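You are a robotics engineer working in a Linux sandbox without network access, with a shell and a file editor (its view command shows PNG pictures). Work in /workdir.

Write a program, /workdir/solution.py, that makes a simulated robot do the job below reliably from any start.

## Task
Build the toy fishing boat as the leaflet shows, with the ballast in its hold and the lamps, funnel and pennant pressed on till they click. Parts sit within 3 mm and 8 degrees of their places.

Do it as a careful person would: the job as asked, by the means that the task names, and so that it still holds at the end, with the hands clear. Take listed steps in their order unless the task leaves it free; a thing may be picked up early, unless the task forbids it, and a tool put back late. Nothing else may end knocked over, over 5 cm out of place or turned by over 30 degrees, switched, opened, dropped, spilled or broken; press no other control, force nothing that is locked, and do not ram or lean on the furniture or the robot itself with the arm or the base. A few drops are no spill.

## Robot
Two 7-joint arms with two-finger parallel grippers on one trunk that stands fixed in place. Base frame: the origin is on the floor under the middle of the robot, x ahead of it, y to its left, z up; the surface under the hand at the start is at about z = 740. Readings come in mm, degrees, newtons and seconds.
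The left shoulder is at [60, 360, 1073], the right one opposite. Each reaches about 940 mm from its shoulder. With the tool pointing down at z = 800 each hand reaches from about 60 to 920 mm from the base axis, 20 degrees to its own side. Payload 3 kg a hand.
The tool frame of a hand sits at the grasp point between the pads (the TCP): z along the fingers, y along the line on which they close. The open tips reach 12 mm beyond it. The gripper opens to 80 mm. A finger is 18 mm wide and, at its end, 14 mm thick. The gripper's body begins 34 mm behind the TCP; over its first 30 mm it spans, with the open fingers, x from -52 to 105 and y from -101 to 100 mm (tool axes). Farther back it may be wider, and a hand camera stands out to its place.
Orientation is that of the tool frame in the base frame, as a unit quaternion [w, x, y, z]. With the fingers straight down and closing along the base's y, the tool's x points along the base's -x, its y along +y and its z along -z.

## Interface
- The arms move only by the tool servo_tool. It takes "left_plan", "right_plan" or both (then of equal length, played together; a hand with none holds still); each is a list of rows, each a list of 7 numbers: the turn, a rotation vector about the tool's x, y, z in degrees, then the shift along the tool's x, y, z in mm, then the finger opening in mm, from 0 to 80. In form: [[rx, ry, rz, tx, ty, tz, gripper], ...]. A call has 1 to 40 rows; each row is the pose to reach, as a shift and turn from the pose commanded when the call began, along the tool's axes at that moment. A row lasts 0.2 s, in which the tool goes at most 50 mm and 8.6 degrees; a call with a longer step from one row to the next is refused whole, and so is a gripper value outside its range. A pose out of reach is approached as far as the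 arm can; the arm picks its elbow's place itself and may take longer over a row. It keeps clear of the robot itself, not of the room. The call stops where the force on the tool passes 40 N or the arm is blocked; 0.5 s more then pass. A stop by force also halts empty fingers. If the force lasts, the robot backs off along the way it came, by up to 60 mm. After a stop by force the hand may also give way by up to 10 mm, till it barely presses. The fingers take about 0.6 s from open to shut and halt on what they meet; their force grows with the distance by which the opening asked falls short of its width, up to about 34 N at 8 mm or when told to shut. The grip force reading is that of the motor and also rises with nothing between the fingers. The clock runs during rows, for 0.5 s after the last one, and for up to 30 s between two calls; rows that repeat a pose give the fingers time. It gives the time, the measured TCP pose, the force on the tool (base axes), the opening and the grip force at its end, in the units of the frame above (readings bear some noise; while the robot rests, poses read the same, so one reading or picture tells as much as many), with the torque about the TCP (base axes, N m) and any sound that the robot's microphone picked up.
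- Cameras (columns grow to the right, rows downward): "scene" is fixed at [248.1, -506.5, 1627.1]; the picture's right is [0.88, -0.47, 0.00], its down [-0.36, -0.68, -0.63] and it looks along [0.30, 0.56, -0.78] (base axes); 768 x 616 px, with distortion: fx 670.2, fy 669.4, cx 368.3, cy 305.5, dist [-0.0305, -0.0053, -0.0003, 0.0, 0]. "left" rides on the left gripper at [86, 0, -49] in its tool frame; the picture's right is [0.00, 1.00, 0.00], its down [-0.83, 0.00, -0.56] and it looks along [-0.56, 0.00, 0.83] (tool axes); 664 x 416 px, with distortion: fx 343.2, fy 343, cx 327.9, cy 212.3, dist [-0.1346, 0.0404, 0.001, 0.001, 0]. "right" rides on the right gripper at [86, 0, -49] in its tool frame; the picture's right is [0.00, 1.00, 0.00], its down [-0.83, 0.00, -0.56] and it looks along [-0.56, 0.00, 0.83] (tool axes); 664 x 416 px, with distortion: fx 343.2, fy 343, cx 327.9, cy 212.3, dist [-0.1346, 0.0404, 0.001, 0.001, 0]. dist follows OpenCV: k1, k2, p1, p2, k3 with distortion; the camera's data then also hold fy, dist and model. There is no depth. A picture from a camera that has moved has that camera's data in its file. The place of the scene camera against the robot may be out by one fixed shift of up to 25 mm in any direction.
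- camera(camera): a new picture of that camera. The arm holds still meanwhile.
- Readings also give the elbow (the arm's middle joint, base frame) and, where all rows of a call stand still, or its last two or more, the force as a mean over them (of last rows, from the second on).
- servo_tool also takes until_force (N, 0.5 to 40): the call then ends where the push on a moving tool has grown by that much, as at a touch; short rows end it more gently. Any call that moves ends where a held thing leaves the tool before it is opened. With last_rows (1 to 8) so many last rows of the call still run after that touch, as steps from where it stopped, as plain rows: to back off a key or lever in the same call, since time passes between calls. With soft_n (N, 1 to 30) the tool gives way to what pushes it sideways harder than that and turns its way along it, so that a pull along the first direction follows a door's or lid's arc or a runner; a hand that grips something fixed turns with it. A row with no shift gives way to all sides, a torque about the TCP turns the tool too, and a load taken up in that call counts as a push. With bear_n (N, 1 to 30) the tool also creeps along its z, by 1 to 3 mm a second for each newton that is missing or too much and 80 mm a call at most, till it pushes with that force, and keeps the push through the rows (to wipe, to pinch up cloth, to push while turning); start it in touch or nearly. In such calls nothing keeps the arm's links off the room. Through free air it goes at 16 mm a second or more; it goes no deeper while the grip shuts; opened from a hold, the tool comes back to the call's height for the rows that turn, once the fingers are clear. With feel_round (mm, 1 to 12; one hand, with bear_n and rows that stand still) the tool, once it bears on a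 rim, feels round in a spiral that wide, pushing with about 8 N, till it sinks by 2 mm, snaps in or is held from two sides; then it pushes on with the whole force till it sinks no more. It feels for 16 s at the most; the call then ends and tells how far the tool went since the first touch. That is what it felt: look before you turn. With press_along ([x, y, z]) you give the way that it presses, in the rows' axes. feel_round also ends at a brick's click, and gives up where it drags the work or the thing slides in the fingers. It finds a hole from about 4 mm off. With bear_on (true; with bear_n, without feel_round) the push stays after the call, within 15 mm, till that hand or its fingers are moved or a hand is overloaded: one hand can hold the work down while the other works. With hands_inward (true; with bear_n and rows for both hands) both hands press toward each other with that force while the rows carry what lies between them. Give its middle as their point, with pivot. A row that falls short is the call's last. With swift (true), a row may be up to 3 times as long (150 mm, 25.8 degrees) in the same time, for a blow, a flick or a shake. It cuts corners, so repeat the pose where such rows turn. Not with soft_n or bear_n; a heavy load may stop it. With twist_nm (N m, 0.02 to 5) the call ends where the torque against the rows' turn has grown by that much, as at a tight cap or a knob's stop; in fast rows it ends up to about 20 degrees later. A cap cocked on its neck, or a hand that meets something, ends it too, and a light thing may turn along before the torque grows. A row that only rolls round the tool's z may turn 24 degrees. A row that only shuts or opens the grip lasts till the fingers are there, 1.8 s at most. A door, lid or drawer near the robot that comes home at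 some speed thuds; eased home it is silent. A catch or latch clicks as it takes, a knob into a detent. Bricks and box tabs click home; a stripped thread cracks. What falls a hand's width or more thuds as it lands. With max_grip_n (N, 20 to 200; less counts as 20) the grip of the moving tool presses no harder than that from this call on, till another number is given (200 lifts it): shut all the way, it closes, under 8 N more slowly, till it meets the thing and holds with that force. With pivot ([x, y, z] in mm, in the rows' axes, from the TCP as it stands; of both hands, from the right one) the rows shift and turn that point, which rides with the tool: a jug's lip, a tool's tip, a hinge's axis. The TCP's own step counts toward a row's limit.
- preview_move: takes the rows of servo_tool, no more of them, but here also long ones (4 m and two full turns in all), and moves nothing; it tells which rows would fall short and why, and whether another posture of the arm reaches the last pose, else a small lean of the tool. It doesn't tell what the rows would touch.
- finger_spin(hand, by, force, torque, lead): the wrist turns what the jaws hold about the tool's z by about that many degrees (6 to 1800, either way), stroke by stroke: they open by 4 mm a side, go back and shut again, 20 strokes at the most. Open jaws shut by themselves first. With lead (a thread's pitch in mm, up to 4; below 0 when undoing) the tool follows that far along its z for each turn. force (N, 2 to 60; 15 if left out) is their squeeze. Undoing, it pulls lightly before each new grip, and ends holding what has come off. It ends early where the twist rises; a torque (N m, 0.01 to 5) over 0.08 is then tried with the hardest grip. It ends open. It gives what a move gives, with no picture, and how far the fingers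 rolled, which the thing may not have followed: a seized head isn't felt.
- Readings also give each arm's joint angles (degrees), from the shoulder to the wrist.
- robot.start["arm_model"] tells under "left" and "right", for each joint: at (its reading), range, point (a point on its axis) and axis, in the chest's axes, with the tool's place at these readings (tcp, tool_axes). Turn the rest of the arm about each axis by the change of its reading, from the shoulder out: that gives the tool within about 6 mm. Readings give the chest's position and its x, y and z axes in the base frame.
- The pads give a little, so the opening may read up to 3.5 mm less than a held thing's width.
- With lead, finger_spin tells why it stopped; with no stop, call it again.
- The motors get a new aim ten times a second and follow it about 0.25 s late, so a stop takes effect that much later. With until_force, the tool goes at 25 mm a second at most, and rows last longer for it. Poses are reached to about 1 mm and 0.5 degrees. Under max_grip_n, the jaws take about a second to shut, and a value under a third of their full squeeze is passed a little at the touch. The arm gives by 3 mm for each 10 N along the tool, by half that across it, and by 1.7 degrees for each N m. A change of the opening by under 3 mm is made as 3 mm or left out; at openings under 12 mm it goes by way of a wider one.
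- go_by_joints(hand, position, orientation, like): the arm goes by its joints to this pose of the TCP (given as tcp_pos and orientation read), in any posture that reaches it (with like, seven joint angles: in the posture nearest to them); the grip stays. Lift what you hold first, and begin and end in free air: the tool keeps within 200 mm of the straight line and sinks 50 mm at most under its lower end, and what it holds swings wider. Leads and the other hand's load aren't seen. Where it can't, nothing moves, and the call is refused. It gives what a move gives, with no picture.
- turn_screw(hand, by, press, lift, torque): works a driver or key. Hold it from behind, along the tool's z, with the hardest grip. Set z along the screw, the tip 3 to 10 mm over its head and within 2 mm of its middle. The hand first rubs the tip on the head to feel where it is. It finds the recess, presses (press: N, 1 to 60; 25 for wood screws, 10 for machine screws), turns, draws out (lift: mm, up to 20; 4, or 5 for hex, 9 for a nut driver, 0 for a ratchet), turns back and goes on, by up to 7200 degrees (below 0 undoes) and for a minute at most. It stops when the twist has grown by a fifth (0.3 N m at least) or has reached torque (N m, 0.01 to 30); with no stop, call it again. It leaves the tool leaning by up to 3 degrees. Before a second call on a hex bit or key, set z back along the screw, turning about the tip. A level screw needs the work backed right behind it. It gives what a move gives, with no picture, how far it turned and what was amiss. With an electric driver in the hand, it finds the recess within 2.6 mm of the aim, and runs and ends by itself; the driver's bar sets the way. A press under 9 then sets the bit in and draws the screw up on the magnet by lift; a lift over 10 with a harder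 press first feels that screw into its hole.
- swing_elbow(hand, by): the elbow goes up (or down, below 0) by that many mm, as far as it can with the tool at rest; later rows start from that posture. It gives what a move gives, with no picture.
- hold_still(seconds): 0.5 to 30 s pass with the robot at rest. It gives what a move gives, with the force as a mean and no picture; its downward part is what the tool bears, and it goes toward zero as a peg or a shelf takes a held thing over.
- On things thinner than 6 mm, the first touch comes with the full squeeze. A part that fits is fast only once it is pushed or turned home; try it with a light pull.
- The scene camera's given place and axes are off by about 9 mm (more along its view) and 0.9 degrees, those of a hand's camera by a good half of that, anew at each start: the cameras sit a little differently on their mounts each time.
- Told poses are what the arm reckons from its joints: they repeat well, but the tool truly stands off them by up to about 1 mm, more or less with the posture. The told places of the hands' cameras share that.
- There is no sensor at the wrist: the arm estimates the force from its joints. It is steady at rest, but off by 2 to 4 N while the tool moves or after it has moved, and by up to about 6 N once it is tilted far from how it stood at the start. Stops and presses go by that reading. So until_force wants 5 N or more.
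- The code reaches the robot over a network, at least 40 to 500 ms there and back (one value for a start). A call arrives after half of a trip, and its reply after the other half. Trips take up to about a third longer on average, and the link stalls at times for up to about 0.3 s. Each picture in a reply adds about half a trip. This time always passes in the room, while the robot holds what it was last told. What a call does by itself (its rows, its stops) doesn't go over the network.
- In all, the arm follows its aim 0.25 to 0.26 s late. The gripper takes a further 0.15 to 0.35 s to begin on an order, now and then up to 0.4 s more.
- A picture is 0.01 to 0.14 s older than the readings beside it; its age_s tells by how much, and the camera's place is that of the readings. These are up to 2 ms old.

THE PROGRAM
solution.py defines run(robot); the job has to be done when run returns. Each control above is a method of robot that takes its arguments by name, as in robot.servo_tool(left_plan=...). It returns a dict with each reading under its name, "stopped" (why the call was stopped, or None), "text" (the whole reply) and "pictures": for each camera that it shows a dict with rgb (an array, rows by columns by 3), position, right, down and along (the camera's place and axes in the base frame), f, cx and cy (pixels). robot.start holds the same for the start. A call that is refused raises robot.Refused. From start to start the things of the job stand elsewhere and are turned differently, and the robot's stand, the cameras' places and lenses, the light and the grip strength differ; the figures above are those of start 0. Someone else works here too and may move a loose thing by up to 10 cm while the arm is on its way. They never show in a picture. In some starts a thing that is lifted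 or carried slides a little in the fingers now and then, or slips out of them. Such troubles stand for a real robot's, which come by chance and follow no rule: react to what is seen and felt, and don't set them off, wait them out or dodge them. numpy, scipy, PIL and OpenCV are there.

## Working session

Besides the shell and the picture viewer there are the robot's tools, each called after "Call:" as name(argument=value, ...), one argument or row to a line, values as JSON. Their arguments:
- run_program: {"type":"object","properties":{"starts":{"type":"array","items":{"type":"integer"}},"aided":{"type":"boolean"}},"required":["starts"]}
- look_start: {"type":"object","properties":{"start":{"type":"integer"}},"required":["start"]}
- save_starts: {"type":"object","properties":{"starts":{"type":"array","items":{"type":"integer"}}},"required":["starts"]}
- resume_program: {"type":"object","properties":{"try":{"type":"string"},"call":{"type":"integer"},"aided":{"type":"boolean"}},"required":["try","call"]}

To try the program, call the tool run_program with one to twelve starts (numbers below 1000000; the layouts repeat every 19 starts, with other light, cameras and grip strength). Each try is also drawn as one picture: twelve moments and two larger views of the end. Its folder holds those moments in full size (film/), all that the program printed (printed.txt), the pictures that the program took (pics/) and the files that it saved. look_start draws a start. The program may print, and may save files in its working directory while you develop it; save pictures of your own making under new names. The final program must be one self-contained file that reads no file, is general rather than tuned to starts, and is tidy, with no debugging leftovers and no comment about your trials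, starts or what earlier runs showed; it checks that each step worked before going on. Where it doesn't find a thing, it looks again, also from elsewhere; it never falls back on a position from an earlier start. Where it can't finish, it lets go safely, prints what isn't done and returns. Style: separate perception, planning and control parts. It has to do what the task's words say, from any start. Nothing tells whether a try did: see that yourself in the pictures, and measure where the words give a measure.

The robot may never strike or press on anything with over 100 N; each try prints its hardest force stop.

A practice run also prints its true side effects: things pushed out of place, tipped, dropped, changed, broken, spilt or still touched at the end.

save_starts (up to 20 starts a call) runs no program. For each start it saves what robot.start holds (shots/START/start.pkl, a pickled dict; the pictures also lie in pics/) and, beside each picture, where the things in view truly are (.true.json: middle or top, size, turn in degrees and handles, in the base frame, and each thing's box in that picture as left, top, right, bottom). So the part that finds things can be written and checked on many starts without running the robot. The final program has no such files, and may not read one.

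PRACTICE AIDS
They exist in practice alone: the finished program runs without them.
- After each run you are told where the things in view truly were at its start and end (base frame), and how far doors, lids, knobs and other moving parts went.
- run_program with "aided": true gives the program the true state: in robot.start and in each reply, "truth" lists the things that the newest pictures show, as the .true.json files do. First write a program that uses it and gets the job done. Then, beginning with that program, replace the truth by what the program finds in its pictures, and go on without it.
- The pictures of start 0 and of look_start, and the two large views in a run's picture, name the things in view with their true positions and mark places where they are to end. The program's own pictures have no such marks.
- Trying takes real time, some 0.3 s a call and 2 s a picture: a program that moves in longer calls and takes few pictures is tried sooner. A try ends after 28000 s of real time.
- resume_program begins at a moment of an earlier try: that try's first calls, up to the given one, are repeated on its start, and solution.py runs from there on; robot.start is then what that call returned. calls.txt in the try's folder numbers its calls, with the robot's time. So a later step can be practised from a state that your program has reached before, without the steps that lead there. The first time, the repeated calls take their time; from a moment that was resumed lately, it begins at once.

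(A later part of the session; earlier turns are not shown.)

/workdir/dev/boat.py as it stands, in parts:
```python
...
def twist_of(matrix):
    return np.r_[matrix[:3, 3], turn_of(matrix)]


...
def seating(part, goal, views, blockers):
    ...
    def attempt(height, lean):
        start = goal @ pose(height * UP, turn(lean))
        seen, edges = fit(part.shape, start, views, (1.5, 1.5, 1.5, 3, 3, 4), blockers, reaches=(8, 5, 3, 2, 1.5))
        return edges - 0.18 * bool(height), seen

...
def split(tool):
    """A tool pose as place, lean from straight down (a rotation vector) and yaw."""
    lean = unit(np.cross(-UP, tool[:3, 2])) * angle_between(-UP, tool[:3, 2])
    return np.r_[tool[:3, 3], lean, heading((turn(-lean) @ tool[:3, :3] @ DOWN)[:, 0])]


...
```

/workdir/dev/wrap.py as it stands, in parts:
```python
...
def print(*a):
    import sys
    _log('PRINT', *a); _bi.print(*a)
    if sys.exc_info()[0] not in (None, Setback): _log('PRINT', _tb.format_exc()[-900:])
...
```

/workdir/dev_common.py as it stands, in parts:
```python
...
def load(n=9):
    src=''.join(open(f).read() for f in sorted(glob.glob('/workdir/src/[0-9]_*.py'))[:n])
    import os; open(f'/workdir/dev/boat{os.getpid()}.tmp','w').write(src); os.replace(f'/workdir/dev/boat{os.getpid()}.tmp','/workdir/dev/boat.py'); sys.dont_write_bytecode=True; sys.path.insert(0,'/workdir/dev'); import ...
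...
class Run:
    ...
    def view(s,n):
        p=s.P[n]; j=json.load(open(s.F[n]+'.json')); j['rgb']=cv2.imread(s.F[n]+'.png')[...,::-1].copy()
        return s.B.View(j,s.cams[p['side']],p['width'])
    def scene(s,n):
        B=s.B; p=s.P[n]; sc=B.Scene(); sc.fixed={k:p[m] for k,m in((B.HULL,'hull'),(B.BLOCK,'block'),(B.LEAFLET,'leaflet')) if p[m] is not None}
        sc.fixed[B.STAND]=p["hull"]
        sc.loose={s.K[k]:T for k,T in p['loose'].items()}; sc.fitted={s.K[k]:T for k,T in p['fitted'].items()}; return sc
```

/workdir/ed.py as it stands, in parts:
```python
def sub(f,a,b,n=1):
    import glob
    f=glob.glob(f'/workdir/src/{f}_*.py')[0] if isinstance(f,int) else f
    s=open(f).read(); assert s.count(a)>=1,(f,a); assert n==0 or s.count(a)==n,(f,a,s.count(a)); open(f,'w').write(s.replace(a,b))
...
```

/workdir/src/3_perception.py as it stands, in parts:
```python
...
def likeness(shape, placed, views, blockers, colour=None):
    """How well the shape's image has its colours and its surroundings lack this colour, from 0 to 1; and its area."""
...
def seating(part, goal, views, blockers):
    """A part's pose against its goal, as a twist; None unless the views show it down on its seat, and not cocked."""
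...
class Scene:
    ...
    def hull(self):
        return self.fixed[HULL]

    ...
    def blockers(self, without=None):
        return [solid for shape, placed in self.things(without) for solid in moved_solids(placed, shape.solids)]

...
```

```bash
cd /workdir; cat src/6_job.py
```

```text
# ======================================================================================
# The job
# ======================================================================================

class Builder:
    """Looks the table over, then fits one part after another."""
    TRIES = 9

    def __init__(self, robot):
        chest = pose(robot.start['chest position'], np.array(robot.start['chest axes']).T)
        self.arms = {side: Arm(robot, side) for side in SIDES}
        self.parts, self.scene, self.last_seen, self.rounds = kit(), Scene(), {}, count()
        self.planner = Planner({side: Kinematics(robot.start['arm_model'][side], chest) for side in SIDES}, self.scene)

    def build(self):
        """Does the job; gives the parts that are not on the boat."""
        self.survey()
        if all(self.install(part) for part in self.parts):
            with suppress(*SETBACKS):
                self.inspect()
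        for arm in self.arms.values():
            with suppress(Setback):
                self.park(arm)
        return [part for part in self.parts if part not in self.scene.fitted]

    # Getting about

    def travel(self, arm, goal, load=None):
        """Takes the hand through the air. Where its posture would get awkward, the arm stops to raise its elbow."""
        for stops_left in (2, 1, 0):
            if elbow_swing(arm.joints) > (0.25 if stops_left == 2 else 0.1):
                arm.raise_elbow()
            route = self.planner.route(arm.side, arm.tool, arm.joints, goal, max(arm.opening, arm.width), load)
            if route is None:
                raise Setback('there is no free way')
            if route.easy or not stops_left or len(route.path) < 6:
                return arm.follow(route.path)
            arm.follow(route.path[:len(route.path) // 2])

    def check_arm(self, arm, goal):
        if not self.planner.arm_is_clear(arm.side, arm.joints, line(arm.tool, goal, 25)):
            raise Setback('the forearm would touch something')

    def park(self, arm, load=None):
        """Takes the hand to its parking place, in a natural posture; if need be straight up and then by the joints."""
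        parking = self.planner.parking(arm.side)
        try:
            if norm(arm.tool[:3, 3] - parking[:3, 3]) > 20:
                self.travel(arm, parking, load)
            if not self.planner.twisted(arm.joints):
                return
        except Setback:
            arm.play(line(arm.tool, raised(arm.tool, max(parking[2, 3] - arm.tool[2, 3], 0)), 20))
        if arm.tool[2, 3] < parking[2, 3] - 150:
            raise Setback(f'the {arm.side} arm is stuck')
        arm.go_by_joints(parking, self.planner.kinematics[arm.side].solve(parking[None])[0][0])

    def ready(self, side):
        """The arm of this side, in a natural posture and with the other out of its way."""
        for arm in self.arms.values():
            if arm.side != side or self.planner.twisted(arm.joints):
                self.park(arm)
        return self.arms[side]

    # Looking

    def look_from(self, side, tools):
        """Views from those of the tool poses that can be reached."""
        arm, views = self.ready(side), []
        arm.opening = 80.0
        for tool in tools:
            with suppress(Setback):
                self.travel(arm, tool)
                views.append(arm.look())
        return views

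    def overview(self):
        number = next(self.rounds)
        return [view for side in SIDES for view in self.look_from(side, self.planner.overlooks(side, number))]

    def survey(self):
        """Finds the hull, learns the cameras' errors by it, and finds the parts; looks anew if that fails."""
        for agreement in (0.72, 0.66, 0.6, 0.5):
            views = self.overview()
            if self.scene.find_hull(views):
                for side in reversed(SIDES):
                    views += self.look_from(side, self.planner.hull_views(side))
                if self.scene.calibrate(views) > agreement:
                    return self.scene.take_stock(self.parts, views)
        raise Setback('the hull is not to be seen well')

    def look_around(self, point):
        side = 'left' if point[1] > self.scene.hull[1, 3] / 2 else 'right'
        return self.look_from(side, self.planner.views_around(side, point))

    def inspect(self):
        """Looks the finished boat over, and sees again to the parts that nothing holds down if they have left their seats."""
        scene, views = self.scene, self.look_around(self.scene.hull[:3, 3])
        for part in self.parts if scene.track_boat(views) else ():
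            if part.name in ('hatch cover', 'net drum', 'lifebuoy'):
                goal = scene.hull @ scene.fitted.pop(part)
                if not scene.confirm(part, goal, views):
                    self.install(part)

    def locate(self, part):
        """Looks for a loose part around the place where it last was, and then all over the table."""
        last = self.scene.loose.pop(part, self.last_seen.get(part))
        if last is not None:
            near, seat = last[:3, 3], self.scene.seat(part)
            views = self.look_around(near)
            over_seat = norm((near - seat[:3, 3])[:2]) < 40 and not part.snaps
            if over_seat and self.scene.confirm(part, seat, views_of(seat[:3, 3], views, [])):
                return
            if views and self.scene.find_fallen(part, views, around(near, 170)):
                return
        if not self.scene.find_fallen(part, self.overview(), Scene.AREA):
            raise Setback('it is not to be seen')

    # Handling

    def install(self, part):
        """Gets a part onto the boat, by as many moves as that takes; tells whether it is there."""
        setbacks, doubtful = 0, part not in self.scene.loose
        for _ in range(2 * self.TRIES):
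            try:
                if doubtful:
                    self.locate(part)
                doubtful = False
                if part not in self.scene.fitted:
                    self.advance(part)
            except SETBACKS as setback:
                print(f'{part.name}: {setback}')
                setbacks, doubtful = setbacks + 1, True
            if part in self.scene.fitted or setbacks == self.TRIES:
                break
        return part in self.scene.fitted

    def advance(self, part):
        """Makes the part's next move; the hand is empty afterwards, whatever happens."""
        move = self.planner.next_move(part)
        if move is None:
            raise Setback('there is no way to take it')
        arm = self.ready(move.side)
        try:
            move = self.take(arm, move)
            if move:
                (self.fit if move.final else self.put_down)(arm, move)
        except SETBACKS:
            self.planner.failures.append((part, move.side, move.put if arm.held else move.pick))
            if arm.held:
                self.scene.tumbled.add(part)
                self.get_rid(arm, arm.held)
            raise

    def get_rid(self, arm, move):
        """Empties the hand after a setback: a part that is still in it goes back on the table."""
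        def holding():
            return arm.width > move.grip.width - 4.5

        for attempt in range(3):
            if holding() and arm.held:
                with suppress(*SETBACKS):
                    arm.move(raised(arm.tool, 15), 4)
                    if attempt:
                        self.park(arm, move.load)
                    self.put_down(arm, self.planner.way_out(move, arm.tool) or replace(move, goal=move.start))
        if arm.held:
            arm.held, self.last_seen[move.part] = None, arm.tool @ move.hold
            if holding():
                arm.feel(line(arm.tool, raised(arm.tool, TABLE_Z - arm.tool[2, 3]), 5))
            arm.set_opening(move.span + GAPS[2])
            arm.play(line(arm.tool, raised(arm.tool, 40), 8))

    def sight(self, arm, move):
        """Looks at the part on the way down to it; gives the move as it now has to be, or None if it needs a new plan."""
        part, scene, views = move.part, self.scene, []
        planned = scene.loose[part]
        for height in LOOK_HEIGHTS:
            if views:
                self.check_arm(arm, move.pick)
                arm.move(backed(move.pick, height))
            else:
                try:
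                    self.travel(arm, backed(move.pick, height))
                except Setback:
                    self.park(arm)
                    self.travel(arm, backed(move.pick, height))
            before = scene.loose[part]
            views.append(arm.look())
            scene.refresh(views[-1], part)
            if not scene.recognise(part, views):
                raise Setback('it is not where it was')
            move = replace(move, start=move.start @ inv(before) @ scene.loose[part])
            if differs(part, planned, scene.loose[part]):
                return None
        return move

    def take(self, arm, move):
        """Picks the part up; gives the move with the hold that it has, or None if it needs a new plan."""
        part = move.part
        arm.opening = self.planner.opening(move, move.pick, move.span)
        move = self.sight(arm, move)
        if move is None:
            return None
        far, near = backed(move.pick, LOOK_HEIGHTS[1] - 8), backed(move.pick, 6)
        arm.feel(line(arm.tool, far, 4) + line(far, near, 4) + line(near, move.pick, 1.5))
        if norm(arm.tool[:3, 3] - move.pick[:3, 3]) > 3:
            self.retreat(arm)
            raise Setback('the fingers met something on the way down')
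        arm.set_opening(0)
        if arm.stopped:
            arm.opening = arm.width
            arm.move(raised(arm.tool, 2))
            arm.set_opening(0)
        if not move.grip.width - 3.5 < arm.width < move.span + 2:
            arm.set_opening(move.span + GAPS[1])
            self.retreat(arm)
            raise Setback('the fingers did not shut on it')
        hold = centred(inv(arm.tool) @ move.start, move.grip)
        arm.held = move = replace(move, hold=hold, gripped=hold)
        del self.scene.loose[part]
        arm.move(move.carry[0], 6)
        return move

    def retreat(self, arm, distance=55):
        arm.play(line(arm.tool, backed(arm.tool, 15), 5) + line(backed(arm.tool, 15), backed(arm.tool, distance), 20))

    def let_go(self, arm, move):
        arm.held, self.last_seen[move.part] = None, arm.tool @ move.hold
        arm.set_opening(self.planner.opening(move, arm.tool, arm.width + 0.6))
        self.retreat(arm)

    def check_hold(self, arm, move):
        """Looks at the held part; gives the move with its hold as seen, and the view."""
        view = arm.look()
        held = find_in_hand(move.part, move.grip, move.gripped, view)
        if held.edges > 0.4:
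            arm.held = move = replace(move, hold=held.pose)
        view.fingers += moved_solids(view.tool @ move.hold, move.part.shape.solids)
        return move, view

    def put_down(self, arm, move):
        part = move.part
        self.travel(arm, move.carry[1], move.load)
        near = raised(move.put, 6)
        arm.feel(line(arm.tool, near, 4) + line(near, raised(move.put, -3), 1), 5)
        placed = arm.tool @ move.hold
        self.let_go(arm, move)
        self.scene.loose[part] = part.settled(placed)

    def align(self, arm, move, views):
        """Looks at the held part and at its seat; gives the move as it has to be."""
        move, view = self.check_hold(arm, move)
        views[1:] = [view]
        spin = inv(self.scene.seat(move.part)) @ move.goal
        if not self.scene.track_boat(views) and not move.part.on_mast:
            raise Setback('the boat is not where it was')
        if move.part.on_mast and not self.scene.track_mast(views[-1:]):
            raise Setback('the mast is not where it was')
        return replace(move, goal=self.scene.seat(move.part) @ spin)

    def insert(self, arm, move, offset):
        """Lowers the held part, and feels for the opening where it stands on a rim.

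        Tells whether it got down, or so far onto its guide that it slides the rest of the way.
        """
        part, low = move.part, 4.5 if move.part.snaps else 2.0
        above = move.over(part.lead + 3, offset)
        arm.feel(line(arm.tool, above, 1.5) + line(above, move.over(-5, offset), 1.5))
        for _ in range(0 if part.on_mast or part.name == 'mast' else 3):
            height = self.height_over_seat(arm, move)
            if height > low:
                arm.feel_round(-move.goal[:3, 2])
            if self.height_over_seat(arm, move) > height - 1.5:
                break
        return self.height_over_seat(arm, move) < (low if part.snaps else max(3, part.lead / 2 - 2))

    def fit(self, arm, move):
        """Brings the held part to its seat, presses it home and lets go."""
        part, views = move.part, []
        self.travel(arm, move.carry[1], move.load)
        self.check_arm(arm, move.put)
        move = self.align(arm, move, views)
        arm.move(move.over(part.lead + 5), 12)
        arm.clicked = False
        for offset in PECKS if part.on_mast or part.name == 'mast' else (PECKS[0], PECKS[6], PECKS[7]):
            move = self.align(arm, move, views)
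            if self.insert(arm, move, offset):
                break
            arm.move(raised(arm.tool, part.lead + 5 - self.height_over_seat(arm, move)), 4)
        else:
            raise Setback('it does not go onto its seat')
        for force in (18, 25, 32) if part.snaps else ():
            if not arm.clicked:
                arm.feel(line(arm.tool, pose(-23 * move.goal[:3, 2]) @ arm.tool, 1.1), force)
        if part.snaps and not arm.clicked:
            raise Setback('it does not click')
        self.let_go(arm, move)
        if part.snaps:
            self.scene.note_fitted(part, move.goal)
        elif not self.scene.confirm(part, move.goal, [arm.look()]):
            raise Setback('it is not seen on its seat')
        if part.on_mast and part.turns:
            self.trim(arm, move)

    def trim(self, arm, move):
        """Sets the mast right by the pennant on it, till it is upright and the flag points to the bow."""
        scene, part, overturn = self.scene, move.part, 0.0
        for attempt, allowed in enumerate((3, 3, 3, 3.5, 4, 4.5, 5, 5.5)):
            views = [arm.look()]
            scene.track_boat(views), scene.track_mast(views)
            proper = scene.hull @ pose(scene.mast.seat) @ pose(part.seat)
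            off = twist_of(inv(proper) @ scene.seat(part))
            if norm(off[:2]) < 1.8 and abs(off[5]) < allowed:
                return
            overturn -= 0.6 * off[5] * (attempt > 0)
            move = replace(move, start=scene.seat(part), goal=proper @ pose(axes=rot('z', overturn)))
            arm.move(backed(move.pick, 45), 10)
            if not arm.feel(line(arm.tool, move.pick, 3)):
                arm.set_opening(0)
                arm.feel(line(arm.tool, move.put, 1))
            self.let_go(arm, move)

    @staticmethod
    def height_over_seat(arm, move):
        return (inv(move.goal) @ arm.tool @ move.hold)[2, 3]


def run(robot):
    try:
        missing = [part.name for part in Builder(robot).build()]
    except SETBACKS as setback:
        missing = [f'the whole boat ({setback})']
    print('Not done: ' + ', '.join(missing) if missing else 'The boat is built.')
```

```bash
cd /workdir; sed -n 483,600p src/3_perception.py; cat t46.py; cat t47.py; cat ed.py; cat build.sh
```

```text
    def take_stock(self, parts, views):
        """Finds the parts, the larger ones first so that they aren't taken for smaller ones."""
        self.find_block(views, self.AREA)
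        for part in sorted(parts, key=lambda part: -len(part.shape.skin) * part.shape.spacing ** 2):
            self.note_loose(part, self.on_table(part, views, self.AREA))
        self.clutter = find_clutter(views, self.blockers())

    def find_block(self, views, area):
        block = search(BLOCK, 'wood', [pose(TABLE_Z * UP)], 4, views, area, self.blockers(BLOCK))
        if block.merit > SURE:
            self.fixed[BLOCK] = block.pose

    def on_table(self, part, views, area, height=TABLE_Z):
        """The best sighting of a part in an area of the table, or of another level."""
        rests = [raised(rest, height) for rest in part.rests[:None if part in self.tumbled else 1 + len(part.sides)]]
        if part.name == 'mast' and height == TABLE_Z:
            self.find_block(views, area)
            rests[0] = raised(rests[0], BLOCK_FLOOR)
        found = []
        for colour in part.colours:
            if best_of(found).merit < 0.7:
                found.append(search(part.shape, colour, rests, part.turns, views, area, self.blockers(part.shape)))
        return best_of(found)

    def note_loose(self, part, sighting, least=SURE):
        if sighting.merit > least:
            self.loose[part] = sighting.pose
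        return sighting.merit > least

    def find_fallen(self, part, views, area):
        """Searches an area for a part that may lie on the stand or the boat, too, and may lean."""
        blockers, found = self.blockers(part.shape), [self.on_table(part, views, area)]
        if found[0].edges < 0.8 or found[0].colours < 0.6:
            tops = {TABLE_Z + STAND_TOP, self.hull[2, 3], self.seat(part)[2, 3] + part.lead / 2}
            tops |= {self.hull[2, 3] + apply(placed, other.shape.corners)[:, 2].max()
                     for other, placed in self.fitted.items() if other.name in ('deck house', 'wheelhouse', 'roof')}
            found += [self.on_table(part, views, area, top) for top in tops]
            found += [unlevel(part, level.pose, views, blockers) for level in found if level.merit > 0.1]
            others = cKDTree(self.obstacles(part.shape)[:, :3])
            found[1:] = [one for one in found[1:] if others.query(apply(one.pose, part.shape.cloud))[0].min() < 7]
        return self.note_loose(part, best_of(found))

    def recognise(self, part, views):
        """Refines a loose part's pose, or finds it anew nearby; tells whether the newest view shows it."""
        blockers, known = self.blockers(part.shape), self.loose[part]
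        flat = norm(twist_of(inv(known) @ part.settled(known))) < 2.5
        found = settle(part.shape, known, views, blockers, part.colours[0], 8, 0.25 if flat else 3)
        newest = settle(part.shape, found.pose, views[-1:], blockers, part.colours[0], 2)
        if newest.edges < 0.85 or part in self.tumbled:
            other = self.on_table(part, views[-1:], around(apply(known, part.shape.middle), 130))
            if other.weight > 1.07 * newest.weight and self.note_loose(part, other, max(SURE, newest.merit - 0.1)):
                del views[:-1]
                return True
        idle_spin = 0 if part.turns else twist_of(inv(known) @ found.pose)[5]
        self.loose[part] = found.pose @ pose(axes=rot('z', -idle_spin))
        return newest.merit > SURE or newest.edges > 0.65

    def refresh(self, view, besides):
        """Follows up the other loose parts if they aren't where this view should show them."""
        for part, placed in list(self.loose.items()):
            middle, blockers = apply(placed, part.shape.middle), self.blockers(part.shape)
            if part is not besides and view.pixels(apply(placed, part.shape.corners), blockers)[1].mean() > 0.7:
                if likeness(part.shape, placed, [view], blockers)[0] < 0.25:
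                    self.note_loose(part, self.on_table(part, [view], around(middle, 150)), 0.62)

    def track_boat(self, views):
        """Refines the hull's pose by its own edges and those of the parts on it; tells whether the views show it."""
        boat, others = Shape().join(HULL, np.eye(4)), []
        for part, placed in self.fitted.items():
            if part.name in ('net drum', 'mast') or part.on_mast:
                others += moved_solids(self.hull @ placed, part.shape.solids)
            else:
                boat.join(part.shape, placed)
        level = pose(np.r_[self.hull[:2, 3], TABLE_Z + DECK_HEIGHT], rot('z', heading(self.hull[:3, 0])))
        near, far = (fit(boat, level, views, (shift, shift, 0.2, 0.03, 0.03, 0.3 * shift), others, reaches=reaches)
                     for shift, reaches in ((1, (6, 4, 2.5, 1.5)), (6, (24, 16, 16, 10, 6, 4, 2.5, 1.5))))
        hull, found = far if far[1] > near[1] + 0.04 else near
        if found > 0.4:
            self.fixed[HULL] = hull
        return found > 0.4

    def track_mast(self, views):
        """Refines how the mast leans and is turned in its hole; tells whether the views show it."""
        mast, rig = self.mast, Shape().join(self.mast.shape, np.eye(4))
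        riders = [part for part in self.fitted if part.on_mast]
        for part in riders:
            rig.join(part.shape, pose(part.seat))
        solids = [solid for part, placed in self.fitted.items() if part is not mast and not part.on_mast
                  for solid in moved_solids(self.hull @ placed, part.shape.solids)]
        solids += moved_solids(self.hull, HULL.solids)
        spins = (0, -4, 4, -9, 9, -16, 16) if any(part.turns for part in riders) else (0,)
        placed, found = max((fit(rig, self.hull @ pose(mast.seat, rot('z', spin)), views, (0.3, 0.3, 0.1, 2, 2, len(spins) - 0.99),
                                 solids, reaches=(16, 10, 6, 4, 2.5, 1.5)) for spin in spins), key=itemgetter(1))
        if found > 0.4:
            self.fitted[mast] = inv(self.hull) @ placed
            self.fitted.update({part: self.fitted[mast] @ pose(part.seat) for part in riders})
        return found > 0.4

    def confirm(self, part, goal, views):
        """Notes a part as fitted if the views show it on its seat, turned about as the goal is. The boat may have slid."""
        on_hull = inv(self.hull) @ goal
        for _ in range(2):
            goal = self.hull @ on_hull
            off = seating(part, goal, views, self.blockers(part.shape))
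            if off is not None:
                self.note_fitted(part, goal @ pose(axes=rot('z', off[5])))
            if part in self.fitted or not self.track_boat(views):
                break
        return part in self.fitted

    def note_fitted(self, part, goal):
        self.fitted[part] = inv(self.hull) @ (goal if part.turns else self.seat(part))
        self.loose.pop(part, None)

# seat check: positives and negatives
from dev_common import *
import re,collections
B=load(); inv=np.linalg.inv; bad=collections.Counter(); n=collections.Counter(); P=[];N=[]
for d in sorted(sum([glob.glob(f'/workdir/runs/{a}*') for a in sys.argv[1:]],[])):
    name=d.split('/')[-1]; R=Run(B,name)
    for l in open(d+'/log.txt'):
        m=re.match(r' *(\d+) .* confirm (.*) True',l)
        if not m: continue
        c=max(k for k in R.P if k<=int(m[1])); p=R.K[m[2]]; later=[k for k in R.P if k>c]
        on=later and R.P[later[0]]['fitted'].get(p.name)
        if on is None or not later: continue
        sc=R.scene(c); goal=sc.hull@on; V=[R.view(c)]; bl=sc.blockers(p.shape); n['pos']+=1
        if B.seating(p,goal,V,bl) is None: print('rejected',name,p.name)
        if p.name=='ballast': P.append(B.likeness(B.BALLAST_IN_HOLD,goal,V,bl)[0])
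        ks=[k for k in R.P if 20<k<c and (p.name in R.P[k]['loose'] or k<36) and not p.on_mast]; cnt=0
        for k in ks[::-1][::2]:
            v=R.view(k); sk=R.scene(max(k,list(R.P)[14]))
            if not B.views_of(B.apply(goal,p.shape.middle),[v],[]) or np.linalg.norm(v.eye-goal[:3,3])>330: continue
            n['neg']+=1; cnt+=1
            if p.name=='ballast': N.append(B.likeness(B.BALLAST_IN_HOLD,goal,[v],sk.blockers(p.shape))[0])
            if B.seating(p,goal,[v],sk.blockers(p.shape)) is not None: print('false',name,p.name,k)
            if cnt>1: break
print(n,np.sort(P),np.sort(N)[-5:])
from dev_common import *
B=load(); inv=np.linalg.inv
f=B.fit
def g(*a,**k):
    r=f(*a,**k); L.append(r[1]); return r
B.fit=g
for a in sys.argv[1:]:
    name,c,n=a.split(':'); R=Run(B,name); c=int(c); p=R.K[n]; sc=R.scene(c); L=[]; later=[k for k in R.P if k>c][0]; goal=sc.hull@R.P[later]['fitted'][n]
    print(a,B.seating(p,goal,[R.view(c)],sc.blockers(p.shape)),np.array(L),B.likeness(p.shape,goal,[R.view(c)],sc.blockers(p.shape)))
def sub(f,a,b,n=1):
    import glob
    f=glob.glob(f'/workdir/src/{f}_*.py')[0] if isinstance(f,int) else f
    s=open(f).read(); assert s.count(a)>=1,(f,a); assert n==0 or s.count(a)==n,(f,a,s.count(a)); open(f,'w').write(s.replace(a,b))
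def between(f,a,b,new):
    import glob
    f=glob.glob(f'/workdir/src/{f}_*.py')[0] if isinstance(f,int) else f
    s=open(f).read(); assert s.count(a)==1,(f,a,s.count(a)); i=s.index(a); j=s.index(b,i+1) if b else len(s); open(f,'w').write(s[:i]+new+s[j:])
#!/bin/bash
cd /workdir
cat src/[0-9]_*.py > solution.py
[ "$1" = final ] || cat dev/wrap.py >> solution.py
[ -n "$2" ] && cat $2 >> solution.py
python3 -c "import ast;ast.parse(open('/workdir/solution.py').read())" && wc -l solution.py
```

```bash
cd /workdir; python3 - <<'E'
from ed import *
sub(3,"return edges - 0.18 * bool(height), seen","return edges - (0.11 if norm(lean) > 20 else 0.18 * bool(height)), seen")
E
./build.sh; python3 t47.py 035_start27:235:lifebuoy; time python3 t46.py 031 033_start2 030
```

```text
2127 solution.py
035_start27:235:lifebuoy None [0.58 0.25 0.21 0.59 0.32 0.26 0.23 0.33 0.73 0.37 0.34 0.39] (np.float64(0.5188151488190448), np.float64(217.04036701915913))
rejected 031_start14 ballast
false 031_start22 deck house 248
rejected 033_start24 hatch cover
rejected 033_start27 lifebuoy
Counter({'neg': 367, 'pos': 207}) [0.06 0.08 0.08 0.1  0.11 0.11 0.11 0.11 0.13 0.14 0.15 0.15 0.16 0.19 0.2  0.21 0.23 0.23 0.42 0.45 0.54 0.55 0.71] [0. 0. 0. 0. 0.]
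real	3m1.622s
user	2m59.962s
sys	0m0.557s
```

```bash
cd /workdir; grep -n "confirm ballast" runs/031_start14/log.txt runs/035_start*/log.txt; ls runs | tail -20
```

```text
runs/031_start14/log.txt:99:  52  138.0 confirm ballast True e0.59 off [-0.26  0.14 -0.13  0.14 -0.16  0.72] ERR [-1.16  0.42 -0.16] tilt 0/0 yaw -90.0/90 (0.1s)
runs/035_start24/log.txt:102:  52  152.4 confirm ballast True [-0.18  0.04  0.14 -0.92  0.9  -0.66] ERR [-0.07 -0.76 -0.33] tilt 0/0 yaw -91.0/90 (0.1s)
runs/035_start27/log.txt:103:  53  148.6 confirm ballast True [-0.01  0.04  0.11  0.7  -0.11 -0.01] ERR [-0.02 -0.85 -0.1 ] tilt 0/0 yaw 90.0/-90 (0.2s)
runs/035_start3/log.txt:103:  53  157.0 confirm ballast True [ 0.24 -0.16 -0.21  0.25  0.5  -0.21] ERR [  1.37   0.74 -28.25] tilt 0/0 yaw -90.0/-90 (0.2s)
runs/035_start37/log.txt:104:  54  150.1 confirm ballast True [ 0.77 -0.22  0.63  0.05  1.5  -0.4 ] ERR [  1.87  -2.45 -28.03] tilt 0/0 yaw 90.0/90 (0.2s)
031_start22
032_start0
032_start1
032_start11
032_start12
032_start18
032_start3
033_start22
033_start23
033_start24
033_start25
033_start26
033_start27
033_start28
033_start37
034_start0
035_start24
035_start27
035_start3
035_start37
```

```bash
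cd /workdir; cat > t49.py <<'E'
from dev_common import *
B=load(); inv=np.linalg.inv
f=B.fit
def g(*a,**k):
    r=f(*a,**k); L.append(r); return r
B.fit=g
for a in sys.argv[1:]:
    name,c,n=a.split(':'); R=Run(B,name); c=int(c); p=R.K[n]; sc=R.scene(c); L=[]; later=[k for k in R.P if k>c][0]; goal=sc.hull@R.P[later]['fitted'][n]
    V=[R.view(c)]; bl=sc.blockers(p.shape)
    print(a,B.seating(p,goal,V,bl),np.array([l[1] for l in L]),[round(B.likeness(B.BALLAST_IN_HOLD,l[0],V,bl)[0],3) for l in L], B.twist_of(inv(goal)@L[0][0]))
E
python3 t49.py 031_start14:52:ballast 035_start24:52:ballast 035_start27:53:ballast 035_start3:53:ballast 035_start37:54:ballast; grep -n "BALLAST_IN_HOLD" src/*; grep -n "def likeness" -A32 src/3_perception.py
```

```text
031_start14:52:ballast None [0.57 0.78 0.58 0.52 0.6  0.55 0.56 0.41 0.34 0.35 0.19 0.21] [np.float64(0.414), np.float64(0.265), np.float64(0.403), np.float64(0.425), np.float64(0.41), np.float64(0.393), np.float64(0.401), np.float64(0.296), np.float64(0.276), np.float64(0.347), np.float64(0.345), np.float64(0.342)] [-0.15  0.29 -0.21  0.59 -0.44 -0.22]
035_start24:52:ballast [-0.19  0.04  0.13 -0.91  0.91 -0.08] [0.65 0.4  0.7  0.59 0.64 0.51 0.43 0.26 0.44 0.17 0.14 0.14] [np.float64(0.183), np.float64(0.07), np.float64(0.181), np.float64(0.152), np.float64(0.188), np.float64(0.178), np.float64(0.188), np.float64(0.109), np.float64(0.096), np.float64(0.098), np.float64(0.112), np.float64(0.12)] [-0.19  0.04  0.13 -0.91  0.91 -0.08]
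035_start27:53:ballast [-0.01  0.04  0.11  0.7  -0.12  0.  ] [0.91 0.82 0.86 0.82 0.81 0.76 0.59 0.49 0.37 0.28 0.35 0.18] [np.float64(0.643), np.float64(0.445), np.float64(0.621), np.float64(0.628), np.float64(0.654), np.float64(0.63), np.float64(0.634), np.float64(0.547), np.float64(0.55), np.float64(0.507), np.float64(0.515), np.float64(0.598)] [-0.01  0.04  0.11  0.7  -0.12  0.  ]
035_start3:53:ballast None [0.11 0.62 0.13 0.14 0.17 0.19 0.12 0.46 0.5  0.43 0.14 0.28] [np.float64(0.196), np.float64(0.165), np.float64(0.251), np.float64(0.234), np.float64(0.238), np.float64(0.28), np.float64(0.253), np.float64(0.217), np.float64(0.243), np.float64(0.171), np.float64(0.251), np.float64(0.219)] [ 0.24 -0.18 -0.21  0.27  0.5  -0.17]
035_start37:54:ballast None [0.11 0.41 0.24 0.2  0.18 0.29 0.12 0.46 0.19 0.21 0.25 0.2 ] [np.float64(0.193), np.float64(0.143), np.float64(0.212), np.float64(0.229), np.float64(0.201), np.float64(0.19), np.float64(0.217), np.float64(0.209), np.float64(0.182), np.float64(0.224), np.float64(0.185), np.float64(0.202)] [0.77 0.03 0.62 0.03 1.53 0.08]
src/3_perception.py:6:BALLAST_IN_HOLD = ballast_shape('black')
src/3_perception.py:419:        shown = likeness(BALLAST_IN_HOLD, seen, views, blockers)[0] > 0.03
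227:def likeness(shape, placed, views, blockers, colour=None):
228-    """How well the shape's image has its colours and its surroundings lack this colour, from 0 to 1; and its area."""
229-    inside, outside, area = [np.zeros((0, 2))], [np.zeros(0)], 0.0
230-    for view in views:
231-        eye = apply(inv(placed), view.eye)
232-        skin, facing = shape.visible_skin(eye)
233-        pixels, shown = view.pixels(apply(placed, skin[:, :3]), blockers)
234-        lit = 0.4 + 0.6 * np.maximum(skin[:, 3:6] @ placed[2, :3], 0)
235-        inside.append(np.c_[view.match(pixels, skin[:, 6].astype(int)), facing * lit][shown])
236-        area += facing[shown].sum() / len(views)
237-        if colour and shape is not HULL:
238-            edges, bounding = shape.visible_edges(eye)
239-            rim = edges[bounding]
240-            side = unit(np.cross(rim[:, 3:6], eye - rim[:, :3]))
241-            beside = rim[:, :3] + 3.5 * side * np.sign((side * (rim[:, 6:9] + rim[:, 9:12])).sum(1))[:, None]
242-            beside = beside[~hidden(shape.solids, eye, 2 * beside - eye)]
243-            pixels, shown = view.pixels(apply(placed, beside), blockers)
244-            outside.append(view.match(pixels[shown], COLOURS.index(colour)))
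245-    inside, outside = np.concatenate(inside), np.concatenate(outside)
246-    return inside[:, 0] @ inside[:, 1] / (inside[:, 1].sum() + 2) * (1 - outside.sum() / (len(outside) + 2)), area
247-
248-
249-def views_of(point, views, blockers, most=3):
250-    """The nearest views that show a point."""
251-    seeing = [view for view in views if view.pixels(np.array([point]), blockers)[1][0]]
252-    return sorted(seeing, key=lambda view: norm(view.eye - point))[:most]
253-
254-
255-def colour_map(colour, views, area, floor, height, cell, blockers):
256-    """A level grid of points over the area, and how well each has the colour where no known thing is seen."""
257-    x, y = np.meshgrid(np.arange(*area[0], cell), np.arange(*area[1], cell), indexing='ij')
258-    points = np.stack([x, y, np.full(x.shape, height)], -1)
259-    looked = [view.pixels(points) for view in views]
```

```bash
cd /workdir; ./build.sh; cat sl.py; cat dev/wrap.py
```

```text
2127 solution.py
import re,glob,sys
for f in sorted(glob.glob(f'/workdir/runs/{sys.argv[1]}*/log.txt')):
    print('==',f[14:25],end='')
    for l in open(f):
        w=l.split()
        if 'PRINT DROP' in l: print('\n',w[0],re.sub(' +',' ',l.split('DROP')[1].strip()),end='')
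        elif 'PRINT' in l and not re.search('slipped|calls|is built',l): print(f' <{w[0]} '+l.split('PRINT')[1].strip()[:70]+'>',end='')
        elif 'find_fallen' in l:
            m=re.search(r'True \[(.*?)\] up \[(.*?)\]( ERR \[(.*?)\] tilt (\S+))?',l)
            print(f" [z{float(m[1].split()[2]):.0f} "+(f"t{m[5]} e{max(abs(float(x)) for x in m[4].split()):.0f}" if m[3] else 'no truth')+']' if m else ' [-]',end='')
        elif re.search(r'== .* final False',l): print(' m',end='')
    print()


# ---- development wrapper (not part of the final file) ----
import pickle as _pickle, time as _time, traceback as _tb, builtins as _bi
np.set_printoptions(suppress=True, linewidth=220, precision=2)
_S = dict(clock=0, calls=0, truth={}, pics=[], t0=_time.time())
def _log(*a):
    with open('log.txt', 'a') as f: _bi.print(f"{_S['calls']:4d} {_S['clock']:6.1f}", *a, file=f)
def print(*a):
    import sys
    _log('PRINT', *a); _bi.print(*a)
    if sys.exc_info()[0] not in (None, Setback): _log('PRINT', _tb.format_exc()[-900:])
def _yt(T): return f"{T[:3,3].round(1)} y{heading(-T[:3,0]):.0f} t{np.degrees(np.arcsin(T[2,0])):.0f}"
_NAMES={'ballast':'ballast weight','lifebuoy':'toy lifebuoy','funnel':'ship funnel','roof':'wheelhouse roof'}
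def _err(part, T):
    t = _S['truth'].get(_NAMES.get(part.name, part.name))
    if not t: return ''
    return f"ERR {apply(T, part.shape.middle) - t['centre']} tilt {t['tilt']}/{angle_between(T[:3,2],UP):.0f} yaw {t['yaw']}/{heading(T[:3,0]):.0f}"
class _Robot:
    def __init__(s, r): s.r = r; s.start = r.start; s.Refused = r.Refused
    def __getattr__(s, name):
        def call(**kw):
            try: o = getattr(s.r, name)(**kw)
            except s.r.Refused as e:
                _log('REFUSED', name, e); raise
            _S['calls'] += 1; _S['clock'] = o.get('clock', _S['clock'])
            if name == 'camera':
                _S['truth'] = {t['name']: t for t in o.get('truth') or []}
            else:
                side = kw.get('hand') or ('left' if 'left_plan' in kw else 'right')
                extra = [l[:110] for l in o['text'].split('\n') if not l.startswith(('left_', 'right_', 'chest', 'clock')) and 'joints allow' not in l]
                _log('  ', name[:5], side[0], len(kw.get(side + '_plan', ())), kw.get('until_force', 'feel' if 'feel_round' in kw else ''), o[side + '_tcp_pos'], 'F', o[side + '_force'], 'w', o[side + '_width'], 'q', np.round(o[side + '_joint angles']).astype(int), 'el', int(o[side + '_elbow'][1]), *extra)
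            return o
        return call
def _hook(owner, name, after):
    f = owner[name] if isinstance(owner, dict) else getattr(owner, name)
    def g(*a, **k):
        t = _time.time(); r = f(*a, **k); m = after(r, *a, **k)
        if m is not None: _log(name, m, f'({_time.time() - t:.1f}s)')
        return r
    owner.__setitem__(name, g) if isinstance(owner, dict) else setattr(owner, name, g)
_G = globals()
_hook(Planner, 'next_move', lambda m, s, p: f"== {p.name} " + (f"{m.side} cost {m.cost:.1f} w{m.grip.width} {_yt(m.pick)} > {_yt(m.put)} final {m.final}" if m else 'NONE'))
_hook(Planner, 'route', lambda r, s, side, a, q, b, *x, **k: f"{side} to {_yt(b)} " + (f"rows {len(r.path)} top {max(t[2,3] for t in r.path):.0f} room {r.room:.0f} {'' if r.within_limits else 'STRAINED'} {'' if r.elbow_up else 'ELBOW'}" if r else 'NONE'))
_hook(Scene, 'recognise', lambda r, s, p, v: f"{p.name} {r} {s.loose[p][:3,3]} {_err(p, s.loose[p])}")
_hook(Scene, 'note_loose', lambda r, s, p, g, *a: f"{p.name} {r} e{g.edges:.2f} c{g.colours:.2f} {g.pose[:3,3]} up {g.pose[2,2]:.1f}")
_hook(Scene, 'find_fallen', lambda r, s, p, v, *a: f"{p.name} {r} " + (f"{s.loose[p][:3,3]} up {s.loose[p][2,:3]} {_err(p, s.loose[p])}" if r else ''))
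_hook(Scene, 'calibrate', lambda r, s, v: f"{r} {s.hull[:3,3]} {heading(s.hull[:3,0]):.2f} " + str([c.error for c in dict.fromkeys(x.camera for x in v)]))
_hook(Scene, 'track_boat', lambda r, s, v: f"{r} {s.hull[:3,3]} {heading(s.hull[:3,0]):.2f} ")
_hook(Scene, 'track_mast', lambda r, s, v: f"{r} {twist_of(s.fitted[s.mast])} {_S.get('fit', '')[:5]} {_err(s.mast, s.hull @ s.fitted[s.mast])} " + ''.join(_err(p, s.hull @ T) for p, T in s.fitted.items() if p.name == 'pennant'))
_hook(Scene, 'confirm', lambda r, s, p, T, v: f"{p.name} {r} {_S.get('fit', '')} {_err(p, T)}")
_hook(_G, 'fit', lambda r, sh, T, *a, **k: _S.update(fit=f"e{r[1]:.2f} off {twist_of(inv(T) @ r[0])}"))
_hook(_G, 'seating', lambda r, p, g, v, b: _S.update(fit=f'{r}'))
_hook(_G, 'find_in_hand', lambda r, p, g, h, v: f"{p.name} e{r.edges:.2f} G{_err(p, v.tool @ h)} change {r.pose[:3,3] - h[:3,3]} {turn_of(r.pose @ inv(h))} {_err(p, v.tool @ r.pose)}")
_hook(_G, 'settle', lambda r, sh, g, v, b, c=None, reach=5, lean=0: f"e{r.edges:.2f} c{r.colours:.2f}" if reach == 2 else None)
_hook(Builder, 'insert', lambda r, s, arm, move, off: f"{move.part.name} {r} {(arm.tool @ move.hold)[:3, 3] - move.goal[:3, 3]}")
def _looked(v, arm):
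    b = _S.get('builder'); sc = b.scene
    _S['pics'].append(dict(call=_S['calls'], side=arm.side, width=arm.width, error=arm.camera.error.copy(), cast=arm.camera.cast, truth=_S['truth'],
        hull=sc.fixed.get(HULL), block=sc.fixed.get(BLOCK), leaflet=sc.fixed.get(LEAFLET), loose={p.name: T for p, T in sc.loose.items()}, fitted={p.name: T for p, T in sc.fitted.items()}))
    return arm.side[0]
_hook(Arm, 'look', _looked)
_hook(Builder, '__init__', lambda r, s, robot: _S.update(builder=s))
_run = run
def run(robot):
    try: _run(_Robot(robot))
    except Exception:
        print(_tb.format_exc()[-1500:])
    finally:
        _pickle.dump(_S['pics'], open('pics.pkl', 'wb')); print(f"calls {_S['calls']} pictures {len(_S['pics'])} clock {_S['clock']} real {_time.time() - _S['t0']:.0f}")
def _op(r, s, move, tool, width):
    room = s.surroundings(move.side, move.part.shape, 0.3)
    return f"{move.part.name} gap {r - width:.1f} " + ' '.join(str(np.min([room.for_hand(backed(tool, d), width, width + g)[:4] for d in (0, 15, 35)], 0).round(1)) for g in GAPS)
_hook(Planner, 'opening', _op)
```

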